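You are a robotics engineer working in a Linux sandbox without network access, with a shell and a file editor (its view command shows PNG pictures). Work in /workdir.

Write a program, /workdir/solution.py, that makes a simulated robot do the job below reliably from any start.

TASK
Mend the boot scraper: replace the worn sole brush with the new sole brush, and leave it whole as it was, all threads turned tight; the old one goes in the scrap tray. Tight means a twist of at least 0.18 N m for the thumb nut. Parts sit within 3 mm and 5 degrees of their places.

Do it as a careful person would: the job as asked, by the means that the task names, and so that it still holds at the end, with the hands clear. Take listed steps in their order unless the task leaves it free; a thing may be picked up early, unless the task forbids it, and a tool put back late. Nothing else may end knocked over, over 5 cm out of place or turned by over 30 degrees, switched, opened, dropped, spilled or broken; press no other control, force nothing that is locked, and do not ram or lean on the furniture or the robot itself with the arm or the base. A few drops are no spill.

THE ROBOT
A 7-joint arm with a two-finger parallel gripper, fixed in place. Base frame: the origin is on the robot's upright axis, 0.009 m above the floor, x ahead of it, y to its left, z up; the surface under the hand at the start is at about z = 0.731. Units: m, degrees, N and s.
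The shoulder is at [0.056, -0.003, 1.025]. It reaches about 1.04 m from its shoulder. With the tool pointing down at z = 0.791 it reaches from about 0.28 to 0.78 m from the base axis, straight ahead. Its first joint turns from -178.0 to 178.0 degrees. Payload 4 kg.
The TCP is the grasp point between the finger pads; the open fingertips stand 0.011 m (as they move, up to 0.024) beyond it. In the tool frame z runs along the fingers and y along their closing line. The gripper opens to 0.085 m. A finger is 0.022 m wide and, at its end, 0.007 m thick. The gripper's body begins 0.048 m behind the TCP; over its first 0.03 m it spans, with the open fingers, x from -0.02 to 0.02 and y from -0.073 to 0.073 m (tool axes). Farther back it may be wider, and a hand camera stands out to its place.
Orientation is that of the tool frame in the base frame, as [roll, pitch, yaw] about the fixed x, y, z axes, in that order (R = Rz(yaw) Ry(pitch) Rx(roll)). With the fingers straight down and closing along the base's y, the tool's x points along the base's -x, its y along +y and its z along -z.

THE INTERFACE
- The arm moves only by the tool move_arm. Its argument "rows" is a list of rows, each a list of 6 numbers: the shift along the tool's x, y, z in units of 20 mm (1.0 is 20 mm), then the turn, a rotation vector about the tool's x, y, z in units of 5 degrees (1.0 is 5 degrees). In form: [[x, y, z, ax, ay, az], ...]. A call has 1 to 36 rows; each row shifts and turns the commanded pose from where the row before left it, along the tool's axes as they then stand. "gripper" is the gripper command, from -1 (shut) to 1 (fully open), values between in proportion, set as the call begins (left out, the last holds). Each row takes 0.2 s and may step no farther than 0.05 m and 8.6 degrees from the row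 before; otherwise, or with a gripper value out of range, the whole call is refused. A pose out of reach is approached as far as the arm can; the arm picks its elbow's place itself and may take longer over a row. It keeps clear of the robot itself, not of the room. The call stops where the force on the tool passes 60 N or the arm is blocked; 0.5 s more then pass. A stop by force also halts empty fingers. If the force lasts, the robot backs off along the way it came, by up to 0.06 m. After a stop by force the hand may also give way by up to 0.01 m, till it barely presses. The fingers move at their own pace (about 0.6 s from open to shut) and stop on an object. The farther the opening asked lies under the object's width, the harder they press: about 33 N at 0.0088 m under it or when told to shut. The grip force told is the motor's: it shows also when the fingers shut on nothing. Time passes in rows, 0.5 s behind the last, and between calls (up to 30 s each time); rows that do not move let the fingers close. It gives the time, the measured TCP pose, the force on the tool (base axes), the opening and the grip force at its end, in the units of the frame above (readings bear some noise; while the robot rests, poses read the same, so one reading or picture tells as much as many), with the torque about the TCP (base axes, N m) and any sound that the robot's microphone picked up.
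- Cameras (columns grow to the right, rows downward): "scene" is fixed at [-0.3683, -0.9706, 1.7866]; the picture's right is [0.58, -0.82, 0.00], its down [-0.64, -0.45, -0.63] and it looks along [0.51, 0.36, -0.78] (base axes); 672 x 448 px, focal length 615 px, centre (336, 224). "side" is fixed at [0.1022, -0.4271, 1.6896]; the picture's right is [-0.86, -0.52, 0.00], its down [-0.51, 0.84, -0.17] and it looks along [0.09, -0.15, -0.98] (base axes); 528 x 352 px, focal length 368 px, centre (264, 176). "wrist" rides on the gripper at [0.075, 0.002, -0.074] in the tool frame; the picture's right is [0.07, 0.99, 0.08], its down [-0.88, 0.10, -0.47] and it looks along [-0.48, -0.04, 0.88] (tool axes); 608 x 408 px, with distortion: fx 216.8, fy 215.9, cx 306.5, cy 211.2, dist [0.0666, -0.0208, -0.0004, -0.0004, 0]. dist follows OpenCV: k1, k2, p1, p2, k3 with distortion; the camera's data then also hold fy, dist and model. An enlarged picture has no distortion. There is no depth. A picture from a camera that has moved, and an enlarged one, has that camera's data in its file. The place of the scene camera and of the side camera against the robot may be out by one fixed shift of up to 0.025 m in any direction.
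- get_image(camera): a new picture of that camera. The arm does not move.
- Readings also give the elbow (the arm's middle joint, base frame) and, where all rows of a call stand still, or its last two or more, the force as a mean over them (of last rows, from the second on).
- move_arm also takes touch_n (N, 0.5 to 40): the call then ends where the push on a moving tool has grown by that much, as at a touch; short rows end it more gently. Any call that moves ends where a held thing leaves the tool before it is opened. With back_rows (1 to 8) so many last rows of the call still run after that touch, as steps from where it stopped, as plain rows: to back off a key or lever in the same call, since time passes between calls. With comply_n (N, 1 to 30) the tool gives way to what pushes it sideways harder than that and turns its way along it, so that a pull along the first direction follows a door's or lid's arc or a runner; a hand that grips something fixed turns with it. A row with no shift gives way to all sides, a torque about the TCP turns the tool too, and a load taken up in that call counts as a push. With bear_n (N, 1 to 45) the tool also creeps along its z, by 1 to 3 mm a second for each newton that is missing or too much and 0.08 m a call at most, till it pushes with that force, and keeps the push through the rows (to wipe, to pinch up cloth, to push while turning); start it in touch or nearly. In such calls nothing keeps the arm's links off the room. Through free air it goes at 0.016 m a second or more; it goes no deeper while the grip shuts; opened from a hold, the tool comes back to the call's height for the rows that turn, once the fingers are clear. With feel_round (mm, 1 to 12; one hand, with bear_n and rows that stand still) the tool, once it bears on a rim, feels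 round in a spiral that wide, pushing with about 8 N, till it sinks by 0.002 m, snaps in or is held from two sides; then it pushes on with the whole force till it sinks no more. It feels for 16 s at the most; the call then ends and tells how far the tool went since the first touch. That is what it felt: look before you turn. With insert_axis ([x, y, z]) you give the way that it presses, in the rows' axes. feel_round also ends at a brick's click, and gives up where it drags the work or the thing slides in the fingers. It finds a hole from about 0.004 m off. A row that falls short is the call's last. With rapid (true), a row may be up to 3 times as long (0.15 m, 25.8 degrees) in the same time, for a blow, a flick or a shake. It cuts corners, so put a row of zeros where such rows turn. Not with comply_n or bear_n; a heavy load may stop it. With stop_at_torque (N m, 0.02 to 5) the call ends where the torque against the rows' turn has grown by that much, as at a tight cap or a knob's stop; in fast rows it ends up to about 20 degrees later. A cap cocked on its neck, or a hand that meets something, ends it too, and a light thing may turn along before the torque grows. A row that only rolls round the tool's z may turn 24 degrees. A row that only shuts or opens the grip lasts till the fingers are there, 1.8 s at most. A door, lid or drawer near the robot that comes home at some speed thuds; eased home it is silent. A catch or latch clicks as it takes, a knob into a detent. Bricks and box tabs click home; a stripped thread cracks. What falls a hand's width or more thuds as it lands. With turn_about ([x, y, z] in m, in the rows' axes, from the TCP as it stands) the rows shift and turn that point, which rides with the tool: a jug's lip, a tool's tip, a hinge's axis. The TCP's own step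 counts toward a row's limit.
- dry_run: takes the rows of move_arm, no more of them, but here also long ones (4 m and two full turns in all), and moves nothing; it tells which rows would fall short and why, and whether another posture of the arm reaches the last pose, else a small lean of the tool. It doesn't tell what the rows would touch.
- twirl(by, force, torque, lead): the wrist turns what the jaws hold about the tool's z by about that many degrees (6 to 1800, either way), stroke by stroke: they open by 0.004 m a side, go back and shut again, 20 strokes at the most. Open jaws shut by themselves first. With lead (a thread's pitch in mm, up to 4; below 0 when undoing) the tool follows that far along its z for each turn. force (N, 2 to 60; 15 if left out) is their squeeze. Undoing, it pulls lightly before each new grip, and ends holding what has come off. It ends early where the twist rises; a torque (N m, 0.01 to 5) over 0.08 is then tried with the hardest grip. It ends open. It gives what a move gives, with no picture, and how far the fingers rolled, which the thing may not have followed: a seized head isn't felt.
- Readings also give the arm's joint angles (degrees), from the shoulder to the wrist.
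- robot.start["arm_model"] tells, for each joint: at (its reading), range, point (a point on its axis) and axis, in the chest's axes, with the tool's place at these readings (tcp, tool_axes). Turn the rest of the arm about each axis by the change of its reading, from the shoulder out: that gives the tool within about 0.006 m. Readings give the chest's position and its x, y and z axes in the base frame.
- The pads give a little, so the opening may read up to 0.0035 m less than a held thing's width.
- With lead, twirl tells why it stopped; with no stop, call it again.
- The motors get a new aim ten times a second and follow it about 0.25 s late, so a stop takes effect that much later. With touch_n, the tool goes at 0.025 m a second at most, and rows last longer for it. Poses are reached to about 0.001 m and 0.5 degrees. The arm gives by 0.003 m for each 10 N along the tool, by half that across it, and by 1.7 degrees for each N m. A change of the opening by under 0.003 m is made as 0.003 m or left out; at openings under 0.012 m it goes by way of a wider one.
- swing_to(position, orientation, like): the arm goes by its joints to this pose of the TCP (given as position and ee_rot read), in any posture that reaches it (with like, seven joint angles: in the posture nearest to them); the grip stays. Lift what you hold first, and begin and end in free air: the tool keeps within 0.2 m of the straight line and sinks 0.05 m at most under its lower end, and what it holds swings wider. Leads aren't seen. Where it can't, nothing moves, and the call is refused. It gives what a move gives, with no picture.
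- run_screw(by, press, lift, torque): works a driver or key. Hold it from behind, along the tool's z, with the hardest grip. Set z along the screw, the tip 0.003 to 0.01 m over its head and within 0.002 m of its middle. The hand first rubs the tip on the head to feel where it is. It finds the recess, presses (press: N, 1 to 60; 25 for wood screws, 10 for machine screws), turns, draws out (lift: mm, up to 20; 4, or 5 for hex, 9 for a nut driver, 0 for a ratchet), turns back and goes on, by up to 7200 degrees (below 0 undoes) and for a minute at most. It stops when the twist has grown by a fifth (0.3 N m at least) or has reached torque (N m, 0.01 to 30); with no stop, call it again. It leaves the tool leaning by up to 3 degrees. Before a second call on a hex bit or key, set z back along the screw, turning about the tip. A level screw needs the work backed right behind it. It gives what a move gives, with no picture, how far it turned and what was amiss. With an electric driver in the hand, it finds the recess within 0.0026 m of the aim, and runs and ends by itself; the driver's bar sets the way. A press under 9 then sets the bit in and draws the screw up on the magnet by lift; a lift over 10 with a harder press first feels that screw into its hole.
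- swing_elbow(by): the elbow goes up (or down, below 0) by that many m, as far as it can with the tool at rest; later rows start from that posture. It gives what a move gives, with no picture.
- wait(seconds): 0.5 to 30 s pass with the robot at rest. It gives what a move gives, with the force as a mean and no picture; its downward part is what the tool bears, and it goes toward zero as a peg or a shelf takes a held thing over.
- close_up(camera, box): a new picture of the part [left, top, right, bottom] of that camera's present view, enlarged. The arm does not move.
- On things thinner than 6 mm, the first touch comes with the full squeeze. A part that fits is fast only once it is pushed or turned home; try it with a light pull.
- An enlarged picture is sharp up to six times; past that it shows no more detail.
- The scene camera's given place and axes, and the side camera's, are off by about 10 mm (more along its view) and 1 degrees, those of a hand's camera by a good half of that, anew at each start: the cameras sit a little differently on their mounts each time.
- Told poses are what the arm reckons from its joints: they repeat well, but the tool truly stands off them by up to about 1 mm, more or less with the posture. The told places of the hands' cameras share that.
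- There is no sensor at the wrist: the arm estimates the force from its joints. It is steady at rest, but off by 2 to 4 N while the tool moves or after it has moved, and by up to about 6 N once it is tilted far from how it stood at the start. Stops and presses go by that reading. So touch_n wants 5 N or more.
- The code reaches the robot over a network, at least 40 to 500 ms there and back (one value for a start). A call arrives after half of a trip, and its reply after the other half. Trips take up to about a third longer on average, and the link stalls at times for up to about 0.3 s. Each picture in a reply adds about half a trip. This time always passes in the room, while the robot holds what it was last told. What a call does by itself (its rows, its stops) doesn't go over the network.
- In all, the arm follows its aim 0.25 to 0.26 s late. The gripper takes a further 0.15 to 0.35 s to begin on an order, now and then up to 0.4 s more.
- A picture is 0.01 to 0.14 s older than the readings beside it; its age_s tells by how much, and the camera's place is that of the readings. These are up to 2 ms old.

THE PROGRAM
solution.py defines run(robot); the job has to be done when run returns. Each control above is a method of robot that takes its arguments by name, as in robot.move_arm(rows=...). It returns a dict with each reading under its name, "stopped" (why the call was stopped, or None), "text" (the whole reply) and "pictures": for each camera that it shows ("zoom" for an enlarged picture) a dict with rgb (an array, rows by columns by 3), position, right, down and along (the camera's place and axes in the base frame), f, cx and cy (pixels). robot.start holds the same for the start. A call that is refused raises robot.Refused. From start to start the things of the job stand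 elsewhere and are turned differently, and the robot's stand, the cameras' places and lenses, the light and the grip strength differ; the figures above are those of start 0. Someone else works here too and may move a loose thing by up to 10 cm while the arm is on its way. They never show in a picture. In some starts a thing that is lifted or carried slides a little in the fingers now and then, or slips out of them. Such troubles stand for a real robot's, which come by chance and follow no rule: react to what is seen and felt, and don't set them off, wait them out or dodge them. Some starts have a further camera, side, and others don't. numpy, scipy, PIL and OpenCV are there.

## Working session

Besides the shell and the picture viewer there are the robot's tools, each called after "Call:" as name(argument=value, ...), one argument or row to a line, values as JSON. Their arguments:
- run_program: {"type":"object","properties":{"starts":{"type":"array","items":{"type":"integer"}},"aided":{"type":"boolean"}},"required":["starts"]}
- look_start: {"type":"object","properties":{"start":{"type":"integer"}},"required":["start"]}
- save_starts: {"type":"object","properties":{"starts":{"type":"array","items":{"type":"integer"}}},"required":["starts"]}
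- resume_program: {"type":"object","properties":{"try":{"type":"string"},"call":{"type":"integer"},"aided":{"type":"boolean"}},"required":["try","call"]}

Start 0 reads:
time_s: 0.0
position: [0.2824, -0.3636, 1.0145]
ee_rot: [-179.9, 0.1, -180.0]
ft_force: [0.0, 0.0, -0.1]
moment: [0.01, 0.0, 0.0]
grip_width: 0.0852
grasp_force: 0.1
joint angles: [-55.9, 17.6, 3.9, 91.2, -1.3, 71.1, -120.0]
elbow: [0.1268, -0.109, 1.426]
chest position: [0.0002, -0.0, 1.0247]
chest axes: [[1.0, 0.0, 0.0], [0.0, 1.0, 0.0], [0.0, 0.0, 1.0]]
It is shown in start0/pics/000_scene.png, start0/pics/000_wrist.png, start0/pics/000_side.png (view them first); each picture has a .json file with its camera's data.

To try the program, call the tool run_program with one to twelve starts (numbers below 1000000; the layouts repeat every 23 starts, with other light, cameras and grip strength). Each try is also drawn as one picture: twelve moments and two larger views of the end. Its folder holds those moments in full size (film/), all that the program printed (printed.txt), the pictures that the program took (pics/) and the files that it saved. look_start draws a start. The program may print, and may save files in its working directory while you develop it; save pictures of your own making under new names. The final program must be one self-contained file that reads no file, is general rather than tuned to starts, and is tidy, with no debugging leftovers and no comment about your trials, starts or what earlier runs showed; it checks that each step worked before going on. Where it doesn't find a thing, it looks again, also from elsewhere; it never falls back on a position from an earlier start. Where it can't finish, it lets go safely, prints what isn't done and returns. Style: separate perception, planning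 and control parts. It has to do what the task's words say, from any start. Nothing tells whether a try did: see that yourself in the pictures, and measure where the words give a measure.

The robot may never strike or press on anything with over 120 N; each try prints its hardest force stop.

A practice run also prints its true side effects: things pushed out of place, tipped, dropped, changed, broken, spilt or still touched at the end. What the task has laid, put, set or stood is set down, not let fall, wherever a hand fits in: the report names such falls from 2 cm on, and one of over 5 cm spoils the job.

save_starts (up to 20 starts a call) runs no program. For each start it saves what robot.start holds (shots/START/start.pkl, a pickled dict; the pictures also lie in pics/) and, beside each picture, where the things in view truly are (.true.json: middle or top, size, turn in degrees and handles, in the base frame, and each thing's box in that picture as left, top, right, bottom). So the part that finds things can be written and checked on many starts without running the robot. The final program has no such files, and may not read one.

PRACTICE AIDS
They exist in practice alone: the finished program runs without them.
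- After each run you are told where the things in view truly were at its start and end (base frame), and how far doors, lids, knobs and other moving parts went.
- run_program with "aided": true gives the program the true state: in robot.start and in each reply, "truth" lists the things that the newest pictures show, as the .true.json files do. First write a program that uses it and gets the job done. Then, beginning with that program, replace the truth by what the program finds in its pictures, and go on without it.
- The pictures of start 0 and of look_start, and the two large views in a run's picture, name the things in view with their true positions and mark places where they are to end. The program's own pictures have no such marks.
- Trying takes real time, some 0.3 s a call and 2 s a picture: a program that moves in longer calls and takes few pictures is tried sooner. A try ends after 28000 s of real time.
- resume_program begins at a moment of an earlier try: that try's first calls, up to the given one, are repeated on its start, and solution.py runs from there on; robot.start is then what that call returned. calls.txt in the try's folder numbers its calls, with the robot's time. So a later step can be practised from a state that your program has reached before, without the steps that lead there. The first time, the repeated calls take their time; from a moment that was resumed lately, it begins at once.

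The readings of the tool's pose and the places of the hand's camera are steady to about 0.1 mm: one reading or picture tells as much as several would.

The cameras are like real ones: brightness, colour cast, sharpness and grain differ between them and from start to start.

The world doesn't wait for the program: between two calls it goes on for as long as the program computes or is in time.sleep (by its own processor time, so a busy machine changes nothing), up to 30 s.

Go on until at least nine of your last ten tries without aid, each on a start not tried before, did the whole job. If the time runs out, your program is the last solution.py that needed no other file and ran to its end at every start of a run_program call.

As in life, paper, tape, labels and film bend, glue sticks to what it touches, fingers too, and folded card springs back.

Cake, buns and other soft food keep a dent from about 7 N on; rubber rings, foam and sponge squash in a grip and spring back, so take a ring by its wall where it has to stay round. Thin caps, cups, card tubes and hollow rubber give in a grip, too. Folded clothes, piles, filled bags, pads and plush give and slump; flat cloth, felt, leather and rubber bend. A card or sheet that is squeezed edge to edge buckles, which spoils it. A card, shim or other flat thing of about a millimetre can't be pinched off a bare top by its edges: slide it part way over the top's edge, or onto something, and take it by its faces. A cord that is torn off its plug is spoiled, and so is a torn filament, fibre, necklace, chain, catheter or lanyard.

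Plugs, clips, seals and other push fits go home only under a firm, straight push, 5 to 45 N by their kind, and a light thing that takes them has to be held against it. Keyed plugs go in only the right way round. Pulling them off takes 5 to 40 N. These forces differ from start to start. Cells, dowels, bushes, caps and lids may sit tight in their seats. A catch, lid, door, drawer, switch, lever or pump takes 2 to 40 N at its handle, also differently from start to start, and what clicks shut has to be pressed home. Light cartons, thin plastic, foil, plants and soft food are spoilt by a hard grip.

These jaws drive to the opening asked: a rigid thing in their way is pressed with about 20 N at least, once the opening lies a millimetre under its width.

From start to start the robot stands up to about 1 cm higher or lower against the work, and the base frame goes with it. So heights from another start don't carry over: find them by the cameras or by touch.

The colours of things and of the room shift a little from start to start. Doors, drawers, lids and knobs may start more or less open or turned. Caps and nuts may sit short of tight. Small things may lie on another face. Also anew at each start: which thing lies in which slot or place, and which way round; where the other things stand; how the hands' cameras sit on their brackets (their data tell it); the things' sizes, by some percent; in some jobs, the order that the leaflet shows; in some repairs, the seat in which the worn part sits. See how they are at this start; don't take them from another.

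```bash
cd /workdir; ls -laR . | head -50; cat start0/pics/*.json
```

```text
.:
total 16
drwxr-xr-x  4 agent agent 4096 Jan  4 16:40 .
drwxr-xr-x 22 root  root  4096 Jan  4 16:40 ..
drwxr-xr-x  2 agent agent 4096 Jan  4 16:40 pics
drwxr-xr-x  3 agent agent 4096 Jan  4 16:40 start0

./pics:
total 8
drwxr-xr-x 2 agent agent 4096 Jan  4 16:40 .
drwxr-xr-x 4 agent agent 4096 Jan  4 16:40 ..

./start0:
total 12
drwxr-xr-x 3 agent agent 4096 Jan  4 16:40 .
drwxr-xr-x 4 agent agent 4096 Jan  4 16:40 ..
drwxr-xr-x 2 agent agent 4096 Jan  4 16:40 pics

./start0/pics:
total 1060
drwxr-xr-x 2 agent agent   4096 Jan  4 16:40 .
drwxr-xr-x 3 agent agent   4096 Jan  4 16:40 ..
-rw-r--r-- 1 agent agent    200 Jan  1  1970 000_scene.json
-rw-r--r-- 1 agent agent 378070 Jan  1  1970 000_scene.png
-rw-r--r-- 1 agent agent    200 Jan  1  1970 000_side.json
-rw-r--r-- 1 agent agent 290711 Jan  1  1970 000_side.png
-rw-r--r-- 1 agent agent    280 Jan  1  1970 000_wrist.json
-rw-r--r-- 1 agent agent 393139 Jan  1  1970 000_wrist.png
{"position": [-0.3683, -0.9706, 1.7866], "right": [0.5769, -0.8168, 0.0], "down": [-0.6375, -0.4502, -0.6252], "along": [0.5107, 0.3607, -0.7804], "f": 615.4, "cx": 336.0, "cy": 224.0, "age_s": 0.081}{"position": [0.1022, -0.4271, 1.6896], "right": [-0.8551, -0.5185, 0.0], "down": [-0.5107, 0.8421, -0.1734], "along": [0.0899, -0.1483, -0.9849], "f": 367.9, "cx": 264.0, "cy": 176.0, "age_s": 0.081}{"position": [0.2064, -0.3613, 1.0892], "right": [-0.0709, 0.994, -0.0836], "down": [0.8744, 0.1022, 0.4743], "along": [0.4799, -0.0396, -0.8765], "f": 216.8, "cx": 306.5, "cy": 211.2, "fy": 215.9, "dist": [0.0666, -0.0208, -0.0004, -0.0004, 0], "model": "radial", "age_s": 0.064}
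```

View /workdir/start0/pics/000_scene.png

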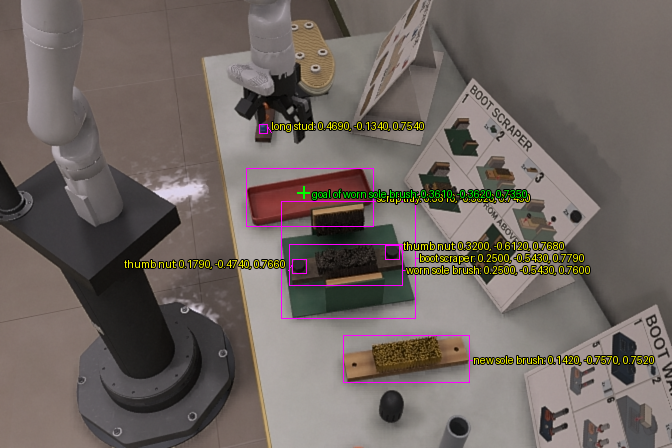

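View /workdir/start0/pics/000_wrist.png

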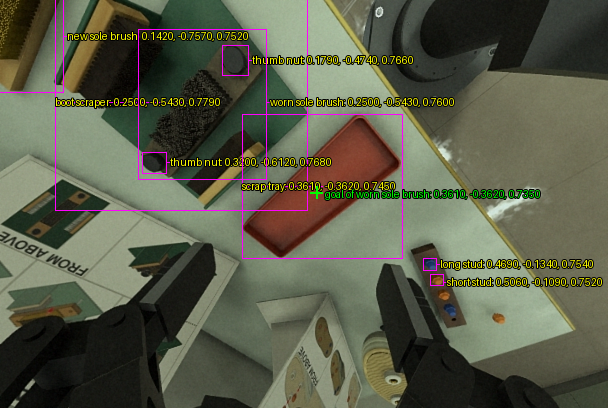

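View /workdir/start0/pics/000_side.png

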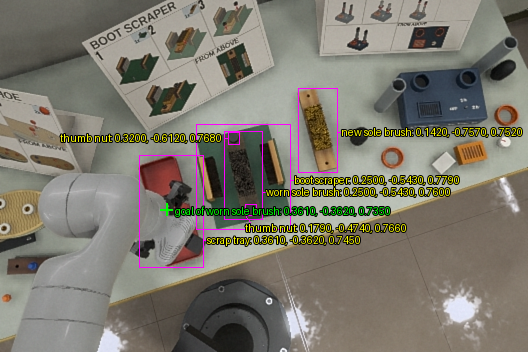

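Call:
save_starts(
  starts=[0,1,2,3,4,5,6,7,8,9,10,11],
)

```text
shots/0: start.pkl, pics/000_scene.true.json, pics/000_wrist.true.json, pics/000_side.true.json
shots/1: start.pkl, pics/000_scene.true.json, pics/000_wrist.true.json, pics/000_side.true.json
shots/2: start.pkl, pics/000_scene.true.json, pics/000_wrist.true.json, pics/000_side.true.json
shots/3: start.pkl, pics/000_scene.true.json, pics/000_wrist.true.json, pics/000_side.true.json
shots/4: start.pkl, pics/000_scene.true.json, pics/000_wrist.true.json, pics/000_side.true.json
shots/5: start.pkl, pics/000_scene.true.json, pics/000_wrist.true.json, pics/000_side.true.json
shots/6: start.pkl, pics/000_scene.true.json, pics/000_wrist.true.json, pics/000_side.true.json
shots/7: start.pkl, pics/000_scene.true.json, pics/000_wrist.true.json, pics/000_side.true.json
shots/8: start.pkl, pics/000_scene.true.json, pics/000_wrist.true.json, pics/000_side.true.json
shots/9: start.pkl, pics/000_scene.true.json, pics/000_wrist.true.json, pics/000_side.true.json
shots/10: start.pkl, pics/000_scene.true.json, pics/000_wrist.true.json, pics/000_side.true.json
shots/11: start.pkl, pics/000_scene.true.json, pics/000_wrist.true.json, pics/000_side.true.json
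```

```bash
cd /workdir; ls -R shots | head -40; cat shots/0/pics/*.true.json; nproc; free -g; python3 -c "import cv2, scipy, numpy; print(cv2.__version__, scipy.__version__, numpy.__version__)"; pip list 2>/dev/null
```

```text
shots:
0
1
10
11
2
3
4
5
6
7
8
9

shots/0:
pics
start.pkl

shots/0/pics:
000_scene.json
000_scene.png
000_scene.true.json
000_side.json
000_side.png
000_side.true.json
000_wrist.json
000_wrist.png
000_wrist.true.json

shots/1:
pics
start.pkl

shots/1/pics:
000_scene.json
000_scene.png
000_scene.true.json
000_side.json
000_side.png
000_side.true.json
{"time_s": 0.0, "things": [{"name": "boot scraper", "centre": [0.25, -0.543, 0.779], "size": [0.202, 0.251, 0.096], "yaw": -135.0, "tilt": 0, "foot_top_z": [0.731, 0.828], "box": [281, 201, 415, 318]}, {"name": "new sole brush", "centre": [0.142, -0.757, 0.752], "size": [0.05, 0.231, 0.042], "yaw": 45.0, "tilt": 0, "foot_top_z": [0.731, 0.774], "box": [343, 335, 469, 382]}, {"name": "thumb nut", "centre": [0.179, -0.474, 0.766], "size": [0.028, 0.028, 0.019], "yaw": -135.0, "tilt": 0, "foot_top_z": [0.756, 0.776], "box": [292, 259, 306, 273]}, {"name": "thumb nut", "centre": [0.32, -0.612, 0.768], "size": [0.028, 0.028, 0.019], "yaw": -117.0, "tilt": 0, "foot_top_z": [0.759, 0.778], "box": [385, 245, 399, 259]}, {"name": "worn sole brush", "centre": [0.25, -0.543, 0.76], "size": [0.05, 0.231, 0.042], "yaw": -135.0, "tilt": 0, "foot_top_z": [0.739, 0.781], "box": [289, 244, 402, 285]}, {"name": "scrap tray", "top": [0.361, -0.362, 0.735], "size": [0.095, 0.274], "yaw": -131.0}, {"name": "scrap tray", "centre": [0.361, -0.362, 0.745], "size": [0.101, 0.28, 0.027], "yaw": -131.0, "tilt": 0, "foot_top_z": [0.731, 0.758], "box": [246, 168, 373, 226]}, {"name": "long stud", "centre": [0.469, -0.134, 0.754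], "size": [0.017, 0.02, 0.024], "yaw": -146.0, "tilt": 0, "foot_top_z": [0.742, 0.766], "box": [259, 124, 267, 133]}, {"name": "short stud", "centre": [0.506, -0.109, 0.752], "size": [0.017, 0.02, 0.019], "yaw": -146.0, "tilt": 0, "foot_top_z": [0.742, 0.761]}]}{"time_s": 0.0, "things": [{"name": "boot scraper", "centre": [0.25, -0.543, 0.779], "size": [0.202, 0.251, 0.096], "yaw": -135.0, "tilt": 0, "foot_top_z": [0.731, 0.828], "box": [196, 124, 290, 229]}, {"name": "new sole brush", "centre": [0.142, -0.757, 0.752], "size": [0.05, 0.231, 0.042], "yaw": 45.0, "tilt": 0, "foot_top_z": [0.731, 0.774], "box": [298, 88, 337, 172]}, {"name": "thumb nut", "centre": [0.179, -0.474, 0.766], "size": [0.028, 0.028, 0.019], "yaw": -135.0, "tilt": 0, "foot_top_z": [0.756, 0.776], "box": [245, 204, 256, 215]}, {"name": "thumb nut", "centre": [0.32, -0.612, 0.768], "size": [0.028, 0.028, 0.019], "yaw": -117.0, "tilt": 0, "foot_top_z": [0.759, 0.778], "box": [228, 132, 239, 144]}, {"name": "worn sole brush", "centre": [0.25, -0.543, 0.76], "size": [0.05, 0.231, 0.042], "yaw": -135.0, "tilt": 0, "foot_top_z": [0.739, 0.781], "box": [224, 131, 262, 219]}, {"name": "scrap tray", "top": [0.361, -0.362, 0.735], "size": [0.095, 0.274], "yaw": -131.0}, {"name": "scrap tray", "centre": [0.361, -0.362, 0.745], "size": [0.101, 0.28, 0.027], "yaw": -131.0, "tilt": 0, "foot_top_z": [0.731, 0.758], "box": [139, 155, 203, 267]}, {"name": "long stud", "centre": [0.469, -0.134, 0.754], "size": [0.017, 0.02, 0.024], "yaw": -146.0, "tilt": 0, "foot_top_z": [0.742, 0.766]}, {"name": "short stud", "centre": [0.506, -0.109, 0.752], "size": [0.017, 0.02, 0.019], "yaw": -146.0, "tilt": 0, "foot_top_z": [0.742, 0.761]}]}{"time_s": 0.0, "things": [{"name": "boot scraper", "centre": [0.25, -0.543, 0.779], "size":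 [0.202, 0.251, 0.096], "yaw": -135.0, "tilt": 0, "foot_top_z": [0.731, 0.828], "box": [55, -7, 307, 210]}, {"name": "new sole brush", "centre": [0.142, -0.757, 0.752], "size": [0.05, 0.231, 0.042], "yaw": 45.0, "tilt": 0, "foot_top_z": [0.731, 0.774], "box": [-18, -8, 63, 92]}, {"name": "thumb nut", "centre": [0.179, -0.474, 0.766], "size": [0.028, 0.028, 0.019], "yaw": -135.0, "tilt": 0, "foot_top_z": [0.756, 0.776], "box": [222, 45, 248, 75]}, {"name": "thumb nut", "centre": [0.32, -0.612, 0.768], "size": [0.028, 0.028, 0.019], "yaw": -117.0, "tilt": 0, "foot_top_z": [0.759, 0.778], "box": [142, 152, 166, 173]}, {"name": "worn sole brush", "centre": [0.25, -0.543, 0.76], "size": [0.05, 0.231, 0.042], "yaw": -135.0, "tilt": 0, "foot_top_z": [0.739, 0.781], "box": [138, 29, 266, 179]}, {"name": "scrap tray", "top": [0.361, -0.362, 0.735], "size": [0.095, 0.274], "yaw": -131.0}, {"name": "scrap tray", "centre": [0.361, -0.362, 0.745], "size": [0.101, 0.28, 0.027], "yaw": -131.0, "tilt": 0, "foot_top_z": [0.731, 0.758], "box": [242, 114, 402, 258]}, {"name": "long stud", "centre": [0.469, -0.134, 0.754], "size": [0.017, 0.02, 0.024], "yaw": -146.0, "tilt": 0, "foot_top_z": [0.742, 0.766], "box": [423, 258, 436, 270]}, {"name": "short stud", "centre": [0.506, -0.109, 0.752], "size": [0.017, 0.02, 0.019], "yaw": -146.0, "tilt": 0, "foot_top_z": [0.742, 0.761], "box": [430, 274, 443, 285]}]}2
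               total        used        free      shared  buff/cache   available
Mem:               3           0           3           0           0           3
Swap:              0           0           0
4.12.0 1.16.1 2.3.5
```

Call:
save_starts(
  starts=[12,13,14,15,16,17,18,19,20,21,22],
)

```text
shots/12: start.pkl, pics/000_scene.true.json, pics/000_wrist.true.json, pics/000_side.true.json
shots/13: start.pkl, pics/000_scene.true.json, pics/000_wrist.true.json, pics/000_side.true.json
shots/14: start.pkl, pics/000_scene.true.json, pics/000_wrist.true.json, pics/000_side.true.json
shots/15: start.pkl, pics/000_scene.true.json, pics/000_wrist.true.json, pics/000_side.true.json
shots/16: start.pkl, pics/000_scene.true.json, pics/000_wrist.true.json, pics/000_side.true.json
shots/17: start.pkl, pics/000_scene.true.json, pics/000_wrist.true.json, pics/000_side.true.json
shots/18: start.pkl, pics/000_scene.true.json, pics/000_wrist.true.json, pics/000_side.true.json
shots/19: start.pkl, pics/000_scene.true.json, pics/000_wrist.true.json, pics/000_side.true.json
shots/20: start.pkl, pics/000_scene.true.json, pics/000_wrist.true.json, pics/000_side.true.json
shots/21: start.pkl, pics/000_scene.true.json, pics/000_wrist.true.json, pics/000_side.true.json
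shots/22: start.pkl, pics/000_scene.true.json, pics/000_wrist.true.json, pics/000_side.true.json
```

```bash
cd /workdir; cat > summ.py <<'E'
import pickle, json, glob, sys, numpy as np
for s in sorted(int(p.split('/')[-1]) for p in glob.glob('shots/*')):
    st=pickle.load(open(f'shots/{s}/start.pkl','rb'))
    print('==',s, st['position'], st['ee_rot'], list(st['pictures']), [ (st['pictures'][c]['rgb'].shape, np.round(st['pictures'][c]['position'],2).tolist(), round(st['pictures'][c]['f'])) for c in st['pictures']])
    t=json.load(open(f'shots/{s}/pics/000_scene.true.json'))
    for th in t['things']:
        if 'centre' in th: print('   ',th['name'],th['centre'],th['size'],th['yaw'],th['tilt'],th['foot_top_z'], 'box' in th)
E
python3 summ.py; python3 -c "
import pickle
s=pickle.load(open('shots/0/start.pkl','rb'))
for k,v in s.items():
    if k!='pictures': print(k,':',v)
print({k:v for k,v in s['pictures']['wrist'].items() if k!='rgb'})
"
```

```text
== 0 [0.2824, -0.3636, 1.0145] [-179.9, 0.1, -180.0] ['scene', 'wrist', 'side'] [((448, 672, 3), [-0.37, -0.97, 1.79], 615), ((408, 608, 3), [0.21, -0.36, 1.09], 217), ((352, 528, 3), [0.1, -0.43, 1.69], 368)]
    boot scraper [0.25, -0.543, 0.779] [0.202, 0.251, 0.096] -135.0 0 [0.731, 0.828] True
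    new sole brush [0.142, -0.757, 0.752] [0.05, 0.231, 0.042] 45.0 0 [0.731, 0.774] True
    thumb nut [0.179, -0.474, 0.766] [0.028, 0.028, 0.019] -135.0 0 [0.756, 0.776] True
    thumb nut [0.32, -0.612, 0.768] [0.028, 0.028, 0.019] -117.0 0 [0.759, 0.778] True
    worn sole brush [0.25, -0.543, 0.76] [0.05, 0.231, 0.042] -135.0 0 [0.739, 0.781] True
    scrap tray [0.361, -0.362, 0.745] [0.101, 0.28, 0.027] -131.0 0 [0.731, 0.758] True
    long stud [0.469, -0.134, 0.754] [0.017, 0.02, 0.024] -146.0 0 [0.742, 0.766] True
    short stud [0.506, -0.109, 0.752] [0.017, 0.02, 0.019] -146.0 0 [0.742, 0.761] False
== 1 [0.3423, -0.3074, 1.1105] [-180.0, 0.0, -180.0] ['scene', 'wrist', 'side'] [((448, 672, 3), [-0.59, -0.68, 1.67], 615), ((408, 608, 3), [0.26, -0.31, 1.19], 207), ((352, 528, 3), [0.02, -0.29, 1.65], 484)]
    boot scraper [0.23, -0.543, 0.779] [0.195, 0.242, 0.093] -128.0 0 [0.733, 0.825] True
    new sole brush [0.143, -0.673, 0.753] [0.048, 0.223, 0.041] -120.0 0 [0.733, 0.773] True
    thumb nut [0.155, -0.484, 0.766] [0.027, 0.027, 0.019] -2.0 0 [0.757, 0.776] True
    thumb nut [0.305, -0.601, 0.767] [0.027, 0.027, 0.019] 173.0 0 [0.758, 0.776] True
    worn sole brush [0.23, -0.543, 0.76] [0.048, 0.223, 0.041] -128.0 0 [0.74, 0.781] True
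    scrap tray [0.356, -0.379, 0.746] [0.098, 0.269, 0.026] -119.0 0 [0.733, 0.759] True
    long stud [0.475, -0.147, 0.756] [0.017, 0.02, 0.024] -107.0 0 [0.744, 0.768] True
    short stud [0.488, -0.104, 0.753] [0.017, 0.02, 0.019] -107.0 0 [0.744, 0.763] True
    cricket shoe [0.646, -0.138, 0.831] [0.275, 0.105, 0.127] -127.0 1 [0.766, 0.895] True
== 2 [-0.0959, -0.3637, 1.0648] [180.0, 0.0, -179.9] ['scene', 'wrist', 'side'] [((448, 672, 3), [0.76, -0.13, 1.34], 552), ((408, 608, 3), [-0.17, -0.36, 1.14], 244), ((352, 528, 3), [0.22, -0.35, 1.7], 361)]
    boot scraper [0.23, -0.567, 0.79] [0.203, 0.252, 0.097] -148.0 0 [0.741, 0.838] True
    new sole brush [0.064, -0.688, 0.763] [0.05, 0.232, 0.043] -145.0 0 [0.741, 0.784] True
    thumb nut [0.178, -0.483, 0.777] [0.028, 0.028, 0.019] 4.0 0 [0.767, 0.786] True
    thumb nut [0.282, -0.651, 0.778] [0.028, 0.028, 0.019] -7.0 0 [0.768, 0.788] True
    worn sole brush [0.23, -0.567, 0.77] [0.05, 0.232, 0.043] -148.0 0 [0.749, 0.792] True
== 3 [0.0062, -0.3764, 1.1285] [-179.9, 0.0, -180.0] ['scene', 'wrist', 'side'] [((448, 672, 3), [-0.41, -1.34, 1.51], 615), ((408, 608, 3), [-0.08, -0.38, 1.21], 242), ((352, 528, 3), [0.02, -0.69, 1.73], 381)]
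    boot scraper [0.289, -0.597, 0.794] [0.199, 0.246, 0.095] -120.0 0 [0.747, 0.841] True
    new sole brush [0.145, -0.723, 0.767] [0.049, 0.227, 0.042] -138.0 0 [0.746, 0.788] True
    thumb nut [0.205, -0.549, 0.781] [0.027, 0.027, 0.019] 43.0 0 [0.772, 0.79] True
    thumb nut [0.372, -0.646, 0.781] [0.027, 0.027, 0.019] -19.0 0 [0.771, 0.79] True
    worn sole brush [0.289, -0.597, 0.775] [0.049, 0.227, 0.042] -120.0 0 [0.754, 0.796] True
== 4 [0.0021, -0.4684, 1.0362] [180.0, 0.0, 180.0] ['scene', 'wrist', 'side'] [((448, 672, 3), [0.89, 0.08, 1.62], 615), ((408, 608, 3), [-0.08, -0.46, 1.11], 198), ((352, 528, 3), [0.11, -0.39, 1.64], 447)]
    boot scraper [0.293, -0.591, 0.787] [0.198, 0.245, 0.094] -127.0 0 [0.74, 0.834] True
    new sole brush [0.23, -0.776, 0.761] [0.049, 0.226, 0.041] 47.0 0 [0.74, 0.781] True
    thumb nut [0.216, -0.533, 0.774] [0.027, 0.027, 0.019] 18.0 0 [0.765, 0.784] True
    thumb nut [0.37, -0.648, 0.776] [0.027, 0.027, 0.019] 142.0 0 [0.766, 0.785] True
    worn sole brush [0.293, -0.591, 0.768] [0.049, 0.226, 0.041] -127.0 0 [0.747, 0.789] True
== 5 [-0.1357, -0.3507, 1.0637] [179.9, 0.0, 179.9] ['scene', 'wrist', 'side'] [((448, 672, 3), [0.45, 0.14, 1.33], 558), ((408, 608, 3), [-0.22, -0.35, 1.14], 274), ((352, 528, 3), [0.05, -0.42, 1.75], 444)]
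    boot scraper [0.214, -0.565, 0.791] [0.208, 0.257, 0.099] -140.0 0 [0.741, 0.84] True
    new sole brush [0.023, -0.686, 0.763] [0.051, 0.237, 0.044] -161.0 0 [0.741, 0.785] True
    thumb nut [0.149, -0.488, 0.778] [0.029, 0.029, 0.02] 15.0 0 [0.768, 0.787] True
    thumb nut [0.279, -0.642, 0.778] [0.029, 0.029, 0.02] -153.0 0 [0.768, 0.788] True
    worn sole brush [0.214, -0.565, 0.771] [0.051, 0.237, 0.044] -140.0 0 [0.749, 0.793] True
== 6 [0.4427, -0.1237, 1.0772] [179.9, 0.0, -180.0] ['scene', 'wrist', 'side'] [((448, 672, 3), [0.17, 0.2, 1.35], 535), ((408, 608, 3), [0.36, -0.12, 1.16], 254), ((352, 528, 3), [0.26, -0.29, 1.67], 428)]
    boot scraper [0.5, -0.368, 0.797] [0.21, 0.26, 0.1] -109.0 0 [0.748, 0.847] True
    new sole brush [0.489, -0.587, 0.769] [0.052, 0.24, 0.044] 81.0 0 [0.747, 0.791] True
    thumb nut [0.404, -0.335, 0.785] [0.029, 0.029, 0.02] -114.0 0 [0.775, 0.795] True
    thumb nut [0.596, -0.402, 0.784] [0.029, 0.029, 0.02] -161.0 0 [0.774, 0.794] True
    worn sole brush [0.5, -0.368, 0.777] [0.052, 0.24, 0.044] -109.0 0 [0.755, 0.799] True
    scrap tray [0.532, -0.157, 0.761] [0.105, 0.289, 0.028] -97.0 0 [0.748, 0.775] True
    long stud [0.457, 0.135, 0.77] [0.017, 0.02, 0.024] -112.0 0 [0.758, 0.782] False
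    cricket shoe [0.637, 0.178, 0.845] [0.275, 0.105, 0.127] -98.0 1 [0.781, 0.91] True
    short stud [0.474, 0.177, 0.768] [0.017, 0.02, 0.019] -112.0 0 [0.758, 0.777] False
== 7 [0.4204, -0.1856, 1.1256] [180.0, 0.0, 180.0] ['scene', 'wrist', 'side'] [((448, 672, 3), [-0.29, -0.81, 1.5], 446), ((408, 608, 3), [0.35, -0.18, 1.2], 221), ((352, 528, 3), [0.06, -0.26, 2.08], 484)]
    boot scraper [0.256, -0.642, 0.791] [0.204, 0.253, 0.097] -156.0 0 [0.742, 0.839] True
    new sole brush [0.05, -0.705, 0.764] [0.051, 0.233, 0.043] -126.0 0 [0.742, 0.785] True
    thumb nut [0.215, -0.552, 0.778] [0.028, 0.028, 0.019] 82.0 0 [0.768, 0.788] True
    thumb nut [0.297, -0.733, 0.777] [0.028, 0.028, 0.019] -156.0 0 [0.767, 0.787] True
    worn sole brush [0.256, -0.642, 0.771] [0.051, 0.233, 0.043] -156.0 0 [0.75, 0.793] True
    long stud [0.498, -0.228, 0.765] [0.017, 0.02, 0.024] -167.0 0 [0.753, 0.777] True
    short stud [0.542, -0.218, 0.763] [0.017, 0.02, 0.019] -167.0 0 [0.753, 0.772] True
    short stud [0.586, -0.208, 0.763] [0.017, 0.02, 0.019] -167.0 0 [0.753, 0.772] True
    stud holder [0.586, -0.208, 0.75] [0.23, 0.04, 0.016] -167.0 0 [0.742, 0.758] True
    cricket shoe [0.72, -0.297, 0.84] [0.275, 0.105, 0.127] -139.0 1 [0.775, 0.905] True
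    long stud [0.63, -0.198, 0.765] [0.017, 0.02, 0.024] -167.0 0 [0.753, 0.777] True
== 8 [-0.0911, -0.4508, 1.0394] [-180.0, 0.2, -179.9] ['scene', 'wrist', 'side'] [((448, 672, 3), [0.49, -0.04, 1.36], 510), ((408, 608, 3), [-0.17, -0.45, 1.12], 217), ((352, 528, 3), [0.05, -0.42, 1.67], 408)]
    boot scraper [0.154, -0.596, 0.783] [0.206, 0.255, 0.098] -123.0 0 [0.734, 0.833] True
    new sole brush [0.056, -0.791, 0.756] [0.051, 0.236, 0.043] -129.0 0 [0.734, 0.778] True
    thumb nut [0.07, -0.541, 0.771] [0.028, 0.028, 0.02] 133.0 0 [0.761, 0.78] True
    thumb nut [0.238, -0.65, 0.772] [0.028, 0.028, 0.02] 120.0 0 [0.762, 0.782] True
    worn sole brush [0.154, -0.596, 0.764] [0.051, 0.236, 0.043] -123.0 0 [0.742, 0.785] True
== 9 [0.3423, -0.3072, 1.0922] [-179.9, 0.0, 179.9] ['scene', 'wrist', 'side'] [((448, 672, 3), [-0.6, -0.62, 1.74], 615), ((408, 608, 3), [0.26, -0.31, 1.17], 201), ((352, 528, 3), [0.06, -0.38, 1.68], 454)]
    boot scraper [0.137, -0.597, 0.781] [0.204, 0.253, 0.097] -155.0 0 [0.733, 0.83] True
    new sole brush [-0.008, -0.727, 0.754] [0.051, 0.233, 0.043] 38.0 0 [0.733, 0.775] True
    thumb nut [0.096, -0.507, 0.768] [0.028, 0.028, 0.019] -155.0 0 [0.758, 0.777] True
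    thumb nut [0.179, -0.687, 0.768] [0.028, 0.028, 0.019] -155.0 0 [0.758, 0.777] True
    worn sole brush [0.137, -0.597, 0.762] [0.051, 0.233, 0.043] -155.0 0 [0.74, 0.783] True
    scrap tray [0.334, -0.481, 0.746] [0.102, 0.282, 0.027] -153.0 0 [0.733, 0.76] True
    cricket shoe [0.664, -0.295, 0.831] [0.275, 0.105, 0.127] -142.0 1 [0.766, 0.895] True
    long stud [0.519, -0.159, 0.756] [0.017, 0.02, 0.024] -170.0 0 [0.744, 0.768] True
    short stud [0.563, -0.151, 0.753] [0.017, 0.02, 0.019] -170.0 0 [0.744, 0.763] True
== 10 [0.2564, -0.3818, 1.0973] [179.9, -0.1, 179.9] ['scene', 'wrist', 'side'] [((448, 672, 3), [0.1, -1.03, 1.33], 558), ((408, 608, 3), [0.18, -0.39, 1.17], 199), ((352, 528, 3), [0.36, -0.22, 1.66], 395)]
    boot scraper [0.514, -0.496, 0.776] [0.194, 0.24, 0.092] -72.0 0 [0.73, 0.823] True
    new sole brush [0.472, -0.733, 0.75] [0.048, 0.222, 0.041] -88.0 0 [0.73, 0.771] True
    thumb nut [0.425, -0.525, 0.765] [0.027, 0.027, 0.018] 143.0 0 [0.756, 0.774] True
    thumb nut [0.604, -0.468, 0.765] [0.027, 0.027, 0.018] 104.0 0 [0.756, 0.774] True
    worn sole brush [0.514, -0.496, 0.758] [0.048, 0.222, 0.041] -72.0 0 [0.737, 0.778] True
== 11 [0.2619, -0.3777, 1.049] [-180.0, 0.0, -179.9] ['scene', 'wrist', 'side'] [((448, 672, 3), [-0.5, -0.72, 1.33], 581), ((408, 608, 3), [0.18, -0.37, 1.13], 226), ((352, 528, 3), [-0.01, -0.48, 1.69], 483)]
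    boot scraper [0.152, -0.566, 0.794] [0.196, 0.242, 0.093] -135.0 0 [0.748, 0.841] True
    new sole brush [0.033, -0.75, 0.768] [0.048, 0.224, 0.041] -155.0 0 [0.748, 0.788] True
    thumb nut [0.085, -0.5, 0.782] [0.027, 0.027, 0.019] 129.0 0 [0.773, 0.791] True
    thumb nut [0.22, -0.633, 0.781] [0.027, 0.027, 0.019] -135.0 0 [0.772, 0.79] True
    worn sole brush [0.152, -0.566, 0.775] [0.048, 0.224, 0.041] -135.0 0 [0.755, 0.796] True
    scrap tray [0.287, -0.447, 0.761] [0.098, 0.27, 0.026] -128.0 0 [0.747, 0.774] True
    long stud [0.424, -0.131, 0.77] [0.017, 0.02, 0.024] -158.0 0 [0.758, 0.782] True
    cricket shoe [0.596, -0.215, 0.845] [0.275, 0.105, 0.127] -135.0 1 [0.781, 0.91] True
    short stud [0.465, -0.114, 0.768] [0.017, 0.02, 0.019] -158.0 0 [0.758, 0.777] True
== 12 [0.1931, -0.4172, 1.0223] [-180.0, 0.0, 180.0] ['scene', 'wrist', 'side'] [((448, 672, 3), [-0.47, -0.51, 1.35], 545), ((408, 608, 3), [0.11, -0.42, 1.1], 224), ((352, 528, 3), [-0.24, -0.52, 1.96], 484)]
    boot scraper [0.197, -0.65, 0.781] [0.206, 0.256, 0.098] -139.0 0 [0.732, 0.83] True
    new sole brush [-0.015, -0.709, 0.753] [0.051, 0.236, 0.043] -128.0 0 [0.732, 0.775] True
    thumb nut [0.131, -0.575, 0.767] [0.029, 0.029, 0.02] -139.0 0 [0.757, 0.777] True
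    thumb nut [0.263, -0.725, 0.769] [0.029, 0.029, 0.02] -67.0 0 [0.759, 0.778] True
    worn sole brush [0.197, -0.65, 0.761] [0.051, 0.236, 0.043] -139.0 0 [0.74, 0.783] True
    scrap tray [0.329, -0.508, 0.745] [0.103, 0.285, 0.028] -136.0 0 [0.732, 0.759] True
    long stud [0.506, -0.329, 0.755] [0.017, 0.02, 0.024] -121.0 0 [0.743, 0.767] True
    short stud [0.529, -0.29, 0.752] [0.017, 0.02, 0.019] -121.0 0 [0.743, 0.762] True
== 13 [0.1427, 0.4178, 1.0275] [180.0, 0.0, 180.0] ['scene', 'wrist', 'side'] [((448, 672, 3), [-0.21, 0.77, 1.43], 523), ((408, 608, 3), [0.06, 0.41, 1.11], 236), ((352, 528, 3), [0.21, 0.33, 1.72], 459)]
    boot scraper [0.32, 0.47, 0.793] [0.196, 0.243, 0.093] -38.0 0 [0.746, 0.84] True
    new sole brush [0.612, 0.406, 0.767] [0.049, 0.224, 0.041] -46.0 0 [0.746, 0.787] True
    thumb nut [0.261, 0.395, 0.78] [0.027, 0.027, 0.019] 92.0 0 [0.771, 0.79] True
    thumb nut [0.378, 0.545, 0.78] [0.027, 0.027, 0.019] -38.0 0 [0.771, 0.789] True
    worn sole brush [0.32, 0.47, 0.774] [0.049, 0.224, 0.041] -38.0 0 [0.754, 0.795] True
    scrap tray [0.186, 0.625, 0.759] [0.098, 0.271, 0.026] -37.0 0 [0.746, 0.772] True
    long stud [-0.062, 0.724, 0.769] [0.017, 0.02, 0.024] 1.0 0 [0.757, 0.781] False
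== 14 [0.3756, -0.0226, 1.1221] [180.0, 0.0, 180.0] ['scene', 'wrist', 'side'] [((448, 672, 3), [-0.13, -0.68, 1.38], 557), ((408, 608, 3), [0.3, -0.02, 1.2], 244), ((352, 528, 3), [0.25, -0.39, 1.72], 363)]
    boot scraper [0.524, -0.42, 0.789] [0.208, 0.257, 0.099] -121.0 0 [0.74, 0.839] True
    new sole brush [0.403, -0.606, 0.761] [0.051, 0.237, 0.043] -86.0 0 [0.74, 0.783] True
    thumb nut [0.438, -0.367, 0.777] [0.029, 0.029, 0.02] 63.0 0 [0.767, 0.787] True
    thumb nut [0.61, -0.472, 0.777] [0.029, 0.029, 0.02] -6.0 0 [0.767, 0.787] True
    worn sole brush [0.524, -0.42, 0.769] [0.051, 0.237, 0.043] -121.0 0 [0.748, 0.791] True
    long stud [0.565, 0.022, 0.763] [0.017, 0.02, 0.024] -86.0 0 [0.751, 0.775] True
    short stud [0.562, 0.067, 0.76] [0.017, 0.02, 0.019] -86.0 0 [0.751, 0.77] True
    short stud [0.559, 0.111, 0.76] [0.017, 0.02, 0.019] -86.0 0 [0.751, 0.77] True
    stud holder [0.559, 0.111, 0.748] [0.23, 0.04, 0.016] -86.0 0 [0.74, 0.756] True
    long stud [0.556, 0.156, 0.763] [0.017, 0.02, 0.024] -86.0 0 [0.751, 0.775] True
    cricket shoe [0.701, 0.121, 0.838] [0.275, 0.105, 0.127] -103.0 1 [0.773, 0.902] True
== 15 [0.3685, 0.3229, 1.0284] [-180.0, 0.0, 180.0] ['scene', 'wrist', 'side'] [((448, 672, 3), [0.66, -0.17, 1.49], 568), ((408, 608, 3), [0.29, 0.32, 1.1], 245), ((352, 528, 3), [0.39, 0.3, 1.7], 371)]
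    boot scraper [0.511, 0.309, 0.785] [0.205, 0.254, 0.098] -60.0 0 [0.737, 0.834] True
    new sole brush [0.722, 0.202, 0.758] [0.051, 0.235, 0.043] 129.0 0 [0.736, 0.78] True
    thumb nut [0.425, 0.259, 0.772] [0.028, 0.028, 0.02] -60.0 0 [0.762, 0.781] True
    thumb nut [0.598, 0.36, 0.773] [0.028, 0.028, 0.02] -14.0 0 [0.763, 0.783] True
    worn sole brush [0.511, 0.309, 0.766] [0.051, 0.235, 0.043] -60.0 0 [0.744, 0.787] True
    scrap tray [0.43, 0.518, 0.75] [0.103, 0.284, 0.027] -64.0 0 [0.736, 0.764] True
== 16 [0.1996, -0.3854, 1.1036] [180.0, 0.1, -179.9] ['scene', 'wrist', 'side'] [((448, 672, 3), [0.22, 0.13, 1.46], 546), ((408, 608, 3), [0.12, -0.39, 1.18], 257), ((352, 528, 3), [0.21, -0.47, 1.67], 448)]
    boot scraper [0.546, -0.427, 0.79] [0.201, 0.248, 0.095] -79.0 0 [0.742, 0.837] True
    new sole brush [0.568, -0.631, 0.763] [0.05, 0.229, 0.042] 81.0 0 [0.742, 0.784] True
    thumb nut [0.45, -0.446, 0.776] [0.028, 0.028, 0.019] -79.0 0 [0.767, 0.786] True
    thumb nut [0.641, -0.409, 0.776] [0.028, 0.028, 0.019] 6.0 0 [0.767, 0.786] True
    worn sole brush [0.546, -0.427, 0.771] [0.05, 0.229, 0.042] -79.0 0 [0.75, 0.792] True
== 17 [0.3312, -0.3189, 1.0599] [-180.0, 0.0, -180.0] ['scene', 'wrist', 'side'] [((448, 672, 3), [-0.0, -0.7, 1.33], 572), ((408, 608, 3), [0.25, -0.31, 1.14], 214), ((352, 528, 3), [0.37, -0.4, 1.67], 368)]
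    boot scraper [0.54, -0.365, 0.782] [0.202, 0.251, 0.096] -114.0 0 [0.734, 0.83] True
    new sole brush [0.506, -0.565, 0.755] [0.05, 0.231, 0.042] -109.0 0 [0.734, 0.776] True
    thumb nut [0.45, -0.325, 0.771] [0.028, 0.028, 0.019] -148.0 0 [0.761, 0.781] True
    thumb nut [0.629, -0.405, 0.77] [0.028, 0.028, 0.019] 131.0 0 [0.76, 0.779] True
    worn sole brush [0.54, -0.365, 0.763] [0.05, 0.231, 0.042] -114.0 0 [0.742, 0.784] True
    scrap tray [0.588, -0.156, 0.748] [0.101, 0.279, 0.027] -107.0 0 [0.734, 0.761] True
== 18 [0.4026, -0.2226, 1.1164] [-180.0, 0.1, -180.0] ['scene', 'wrist', 'side'] [((448, 672, 3), [0.06, -0.87, 1.45], 553), ((408, 608, 3), [0.32, -0.22, 1.19], 208), ((352, 528, 3), [0.31, -0.39, 1.71], 385)]
    boot scraper [0.537, -0.429, 0.792] [0.196, 0.242, 0.093] -95.0 0 [0.745, 0.838] True
    new sole brush [0.417, -0.615, 0.766] [0.048, 0.223, 0.041] -88.0 0 [0.745, 0.786] True
    thumb nut [0.442, -0.421, 0.779] [0.027, 0.027, 0.019] -95.0 0 [0.769, 0.788] True
    thumb nut [0.631, -0.437, 0.779] [0.027, 0.027, 0.019] -95.0 0 [0.769, 0.788] True
    worn sole brush [0.537, -0.429, 0.773] [0.048, 0.223, 0.041] -95.0 0 [0.753, 0.794] True
    scrap tray [0.492, -0.225, 0.758] [0.098, 0.27, 0.026] -96.0 0 [0.745, 0.771] True
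    long stud [0.442, 0.005, 0.768] [0.017, 0.02, 0.024] -69.0 0 [0.756, 0.78] True
    short stud [0.426, 0.047, 0.766] [0.017, 0.02, 0.019] -69.0 0 [0.756, 0.775] True
== 19 [0.1348, -0.4358, 1.0671] [180.0, 0.0, 179.9] ['scene', 'wrist', 'side'] [((448, 672, 3), [-0.43, -1.04, 1.63], 615), ((408, 608, 3), [0.05, -0.44, 1.14], 220), ((352, 528, 3), [-0.11, -0.52, 1.98], 484)]
    boot scraper [0.275, -0.59, 0.792] [0.198, 0.245, 0.094] -125.0 0 [0.745, 0.839] True
    new sole brush [0.198, -0.761, 0.765] [0.049, 0.226, 0.042] -136.0 0 [0.745, 0.786] True
    thumb nut [0.196, -0.535, 0.779] [0.027, 0.027, 0.019] -125.0 0 [0.769, 0.788] True
    thumb nut [0.354, -0.644, 0.779] [0.027, 0.027, 0.019] 17.0 0 [0.77, 0.789] True
    worn sole brush [0.275, -0.59, 0.773] [0.049, 0.226, 0.042] -125.0 0 [0.752, 0.794] True
    scrap tray [0.418, -0.43, 0.758] [0.099, 0.274, 0.026] -113.0 0 [0.745, 0.771] True
== 20 [0.2799, 0.3695, 1.0677] [180.0, 0.0, 180.0] ['scene', 'wrist', 'side'] [((448, 672, 3), [-0.05, 0.89, 1.37], 557), ((408, 608, 3), [0.2, 0.37, 1.15], 205), ((352, 528, 3), [0.2, 0.43, 1.71], 482)]
    boot scraper [0.447, 0.447, 0.787] [0.198, 0.245, 0.094] -91.0 0 [0.74, 0.834] True
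    new sole brush [0.633, 0.21, 0.76] [0.049, 0.226, 0.041] 85.0 0 [0.74, 0.781] True
    thumb nut [0.351, 0.448, 0.774] [0.027, 0.027, 0.019] 134.0 0 [0.765, 0.784] True
    thumb nut [0.543, 0.446, 0.774] [0.027, 0.027, 0.019] -91.0 0 [0.764, 0.783] True
    worn sole brush [0.447, 0.447, 0.768] [0.049, 0.226, 0.041] -91.0 0 [0.747, 0.789] True
== 21 [0.1708, 0.4374, 1.0818] [180.0, -0.1, -179.9] ['scene', 'wrist', 'side'] [((448, 672, 3), [0.92, -0.16, 1.6], 615), ((408, 608, 3), [0.09, 0.44, 1.16], 218), ((352, 528, 3), [0.47, 0.37, 1.67], 397)]
    boot scraper [0.366, 0.523, 0.788] [0.208, 0.258, 0.099] 7.0 0 [0.738, 0.837] True
    new sole brush [0.549, 0.53, 0.76] [0.052, 0.238, 0.044] 10.0 0 [0.738, 0.782] True
    thumb nut [0.379, 0.422, 0.775] [0.029, 0.029, 0.02] -17.0 0 [0.765, 0.785] True
    thumb nut [0.353, 0.623, 0.774] [0.029, 0.029, 0.02] 7.0 0 [0.764, 0.784] True
    worn sole brush [0.366, 0.523, 0.768] [0.052, 0.238, 0.044] 7.0 0 [0.746, 0.79] True
    scrap tray [0.142, 0.516, 0.752] [0.104, 0.288, 0.028] 12.0 0 [0.738, 0.766] True
    long stud [-0.068, 0.387, 0.761] [0.017, 0.02, 0.024] -10.0 0 [0.749, 0.773] True
    short stud [-0.112, 0.395, 0.758] [0.017, 0.02, 0.019] -10.0 0 [0.749, 0.768] True
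== 22 [0.1639, -0.3386, 1.0919] [180.0, 0.0, -179.8] ['scene', 'wrist', 'side'] [((448, 672, 3), [0.25, 0.18, 1.55], 552), ((408, 608, 3), [0.09, -0.34, 1.17], 207), ((352, 528, 3), [0.31, -0.41, 1.74], 355)]
    boot scraper [0.519, -0.342, 0.781] [0.209, 0.259, 0.1] -94.0 0 [0.731, 0.831] True
    new sole brush [0.486, -0.549, 0.753] [0.052, 0.239, 0.044] 95.0 0 [0.731, 0.775] True
    thumb nut [0.418, -0.334, 0.768] [0.029, 0.029, 0.02] -151.0 0 [0.758, 0.778] True
    thumb nut [0.62, -0.349, 0.769] [0.029, 0.029, 0.02] -9.0 0 [0.759, 0.779] True
    worn sole brush [0.519, -0.342, 0.761] [0.052, 0.239, 0.044] -94.0 0 [0.739, 0.783] True
stopped : None
text : time_s: 0.0
position: [0.2824, -0.3636, 1.0145]
ee_rot: [-179.9, 0.1, -180.0]
ft_force: [0.0, 0.0, -0.1]
moment: [0.01, 0.0, 0.0]
grip_width: 0.0852
grasp_force: 0.1
joint angles: [-55.9, 17.6, 3.9, 91.2, -1.3, 71.1, -120.0]
elbow: [0.1268, -0.109, 1.426]
chest position: [0.0002, -0.0, 1.0247]
chest axes: [[1.0, 0.0, 0.0], [0.0, 1.0, 0.0], [0.0, 0.0, 1.0]]
time_s : 0.0
position : [0.2824, -0.3636, 1.0145]
ee_rot : [-179.9, 0.1, -180.0]
ft_force : [0.0, 0.0, -0.1]
moment : [0.01, 0.0, 0.0]
grip_width : 0.0852
grasp_force : 0.1
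joint angles : [-55.9, 17.6, 3.9, 91.2, -1.3, 71.1, -120.0]
elbow : [0.1268, -0.109, 1.426]
chest position : [0.0002, -0.0, 1.0247]
chest axes : [[1.0, 0.0, 0.0], [0.0, 1.0, 0.0], [0.0, 0.0, 1.0]]
arm_model : {'at': [-55.89, 17.65, 3.88, 91.2, -1.29, 71.1, -120.0], 'range': [[-175.0, 175.0], [-126.0, 126.0], [-175.0, 175.0], [2.0, 145.0], [-175.0, 175.0], [-117.0, 117.0], [-175.0, 175.0]], 'point': [[0.06, 0.0, -0.1284], [0.0555, -0.003, 0.0], [0.086, -0.0594, 0.2005], [0.1273, -0.109, 0.4008], [0.2315, -0.2766, 0.3335], [0.2818, -0.3634, 0.2994], [0.2822, -0.3635, 0.1319]], 'axis': [[0.0, 0.0, 1.0], [0.828, 0.5607, 0.0], [-0.17, 0.251, -0.9529], [0.8623, 0.506, -0.0205], [-0.4734, 0.8198, 0.3224], [0.8661, 0.4999, 0.0007], [-0.0014, 0.0011, 1.0]], 'slides': [False, False, False, False, False, False, False], 'tcp': [0.2824, -0.3636, -0.0101], 'tool_axes': [[-1.0, 0.0001, -0.0015], [0.0001, 1.0, -0.0011], [0.0014, -0.0011, -1.0]]}
{'position': array([ 0.2064, -0.3613,  1.0892]), 'right': array([-0.0709,  0.994 , -0.0836]), 'down': array([0.8744, 0.1022, 0.4743]), 'along': array([ 0.4799, -0.0396, -0.8765]), 'f': 216.8, 'cx': 306.5, 'cy': 211.2, 'fy': 215.9, 'dist': array([ 0.0666, -0.0208, -0.0004, -0.0004,  0.    ]), 'model': 'radial', 'age_s': 0.064}
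```

```bash
cd /workdir; mkdir -p v; cat > mont.py <<'E'
import sys, cv2, numpy as np
def mont(ims, cols, out, w=None):
    H=max(i.shape[0] for i in ims); W=max(i.shape[1] for i in ims)
    rows=(len(ims)+cols-1)//cols
    M=np.zeros((rows*H,cols*W,3),np.uint8)
    for k,i in enumerate(ims):
        M[k//cols*H:k//cols*H+i.shape[0],k%cols*W:k%cols*W+i.shape[1]]=i
    if w: M=cv2.resize(M,(w,int(M.shape[0]*w/M.shape[1])),interpolation=cv2.INTER_AREA)
    cv2.imwrite(out,M)
if __name__=='__main__':
    out=sys.argv[1]; cols=int(sys.argv[2]); ims=[]
    for f in sys.argv[3:]:
        i=cv2.imread(f); cv2.putText(i,f[-32:],(4,14),0,0.5,(0,255,255),1); ims.append(i)
    mont(ims,cols,out)
E
python3 mont.py v/a.png 3 $(for i in $(seq 1 12); do echo shots/$i/pics/000_scene.png; done); python3 mont.py v/b.png 3 $(for i in $(seq 13 22); do echo shots/$i/pics/000_scene.png; done)
```

```text
(no output)
```

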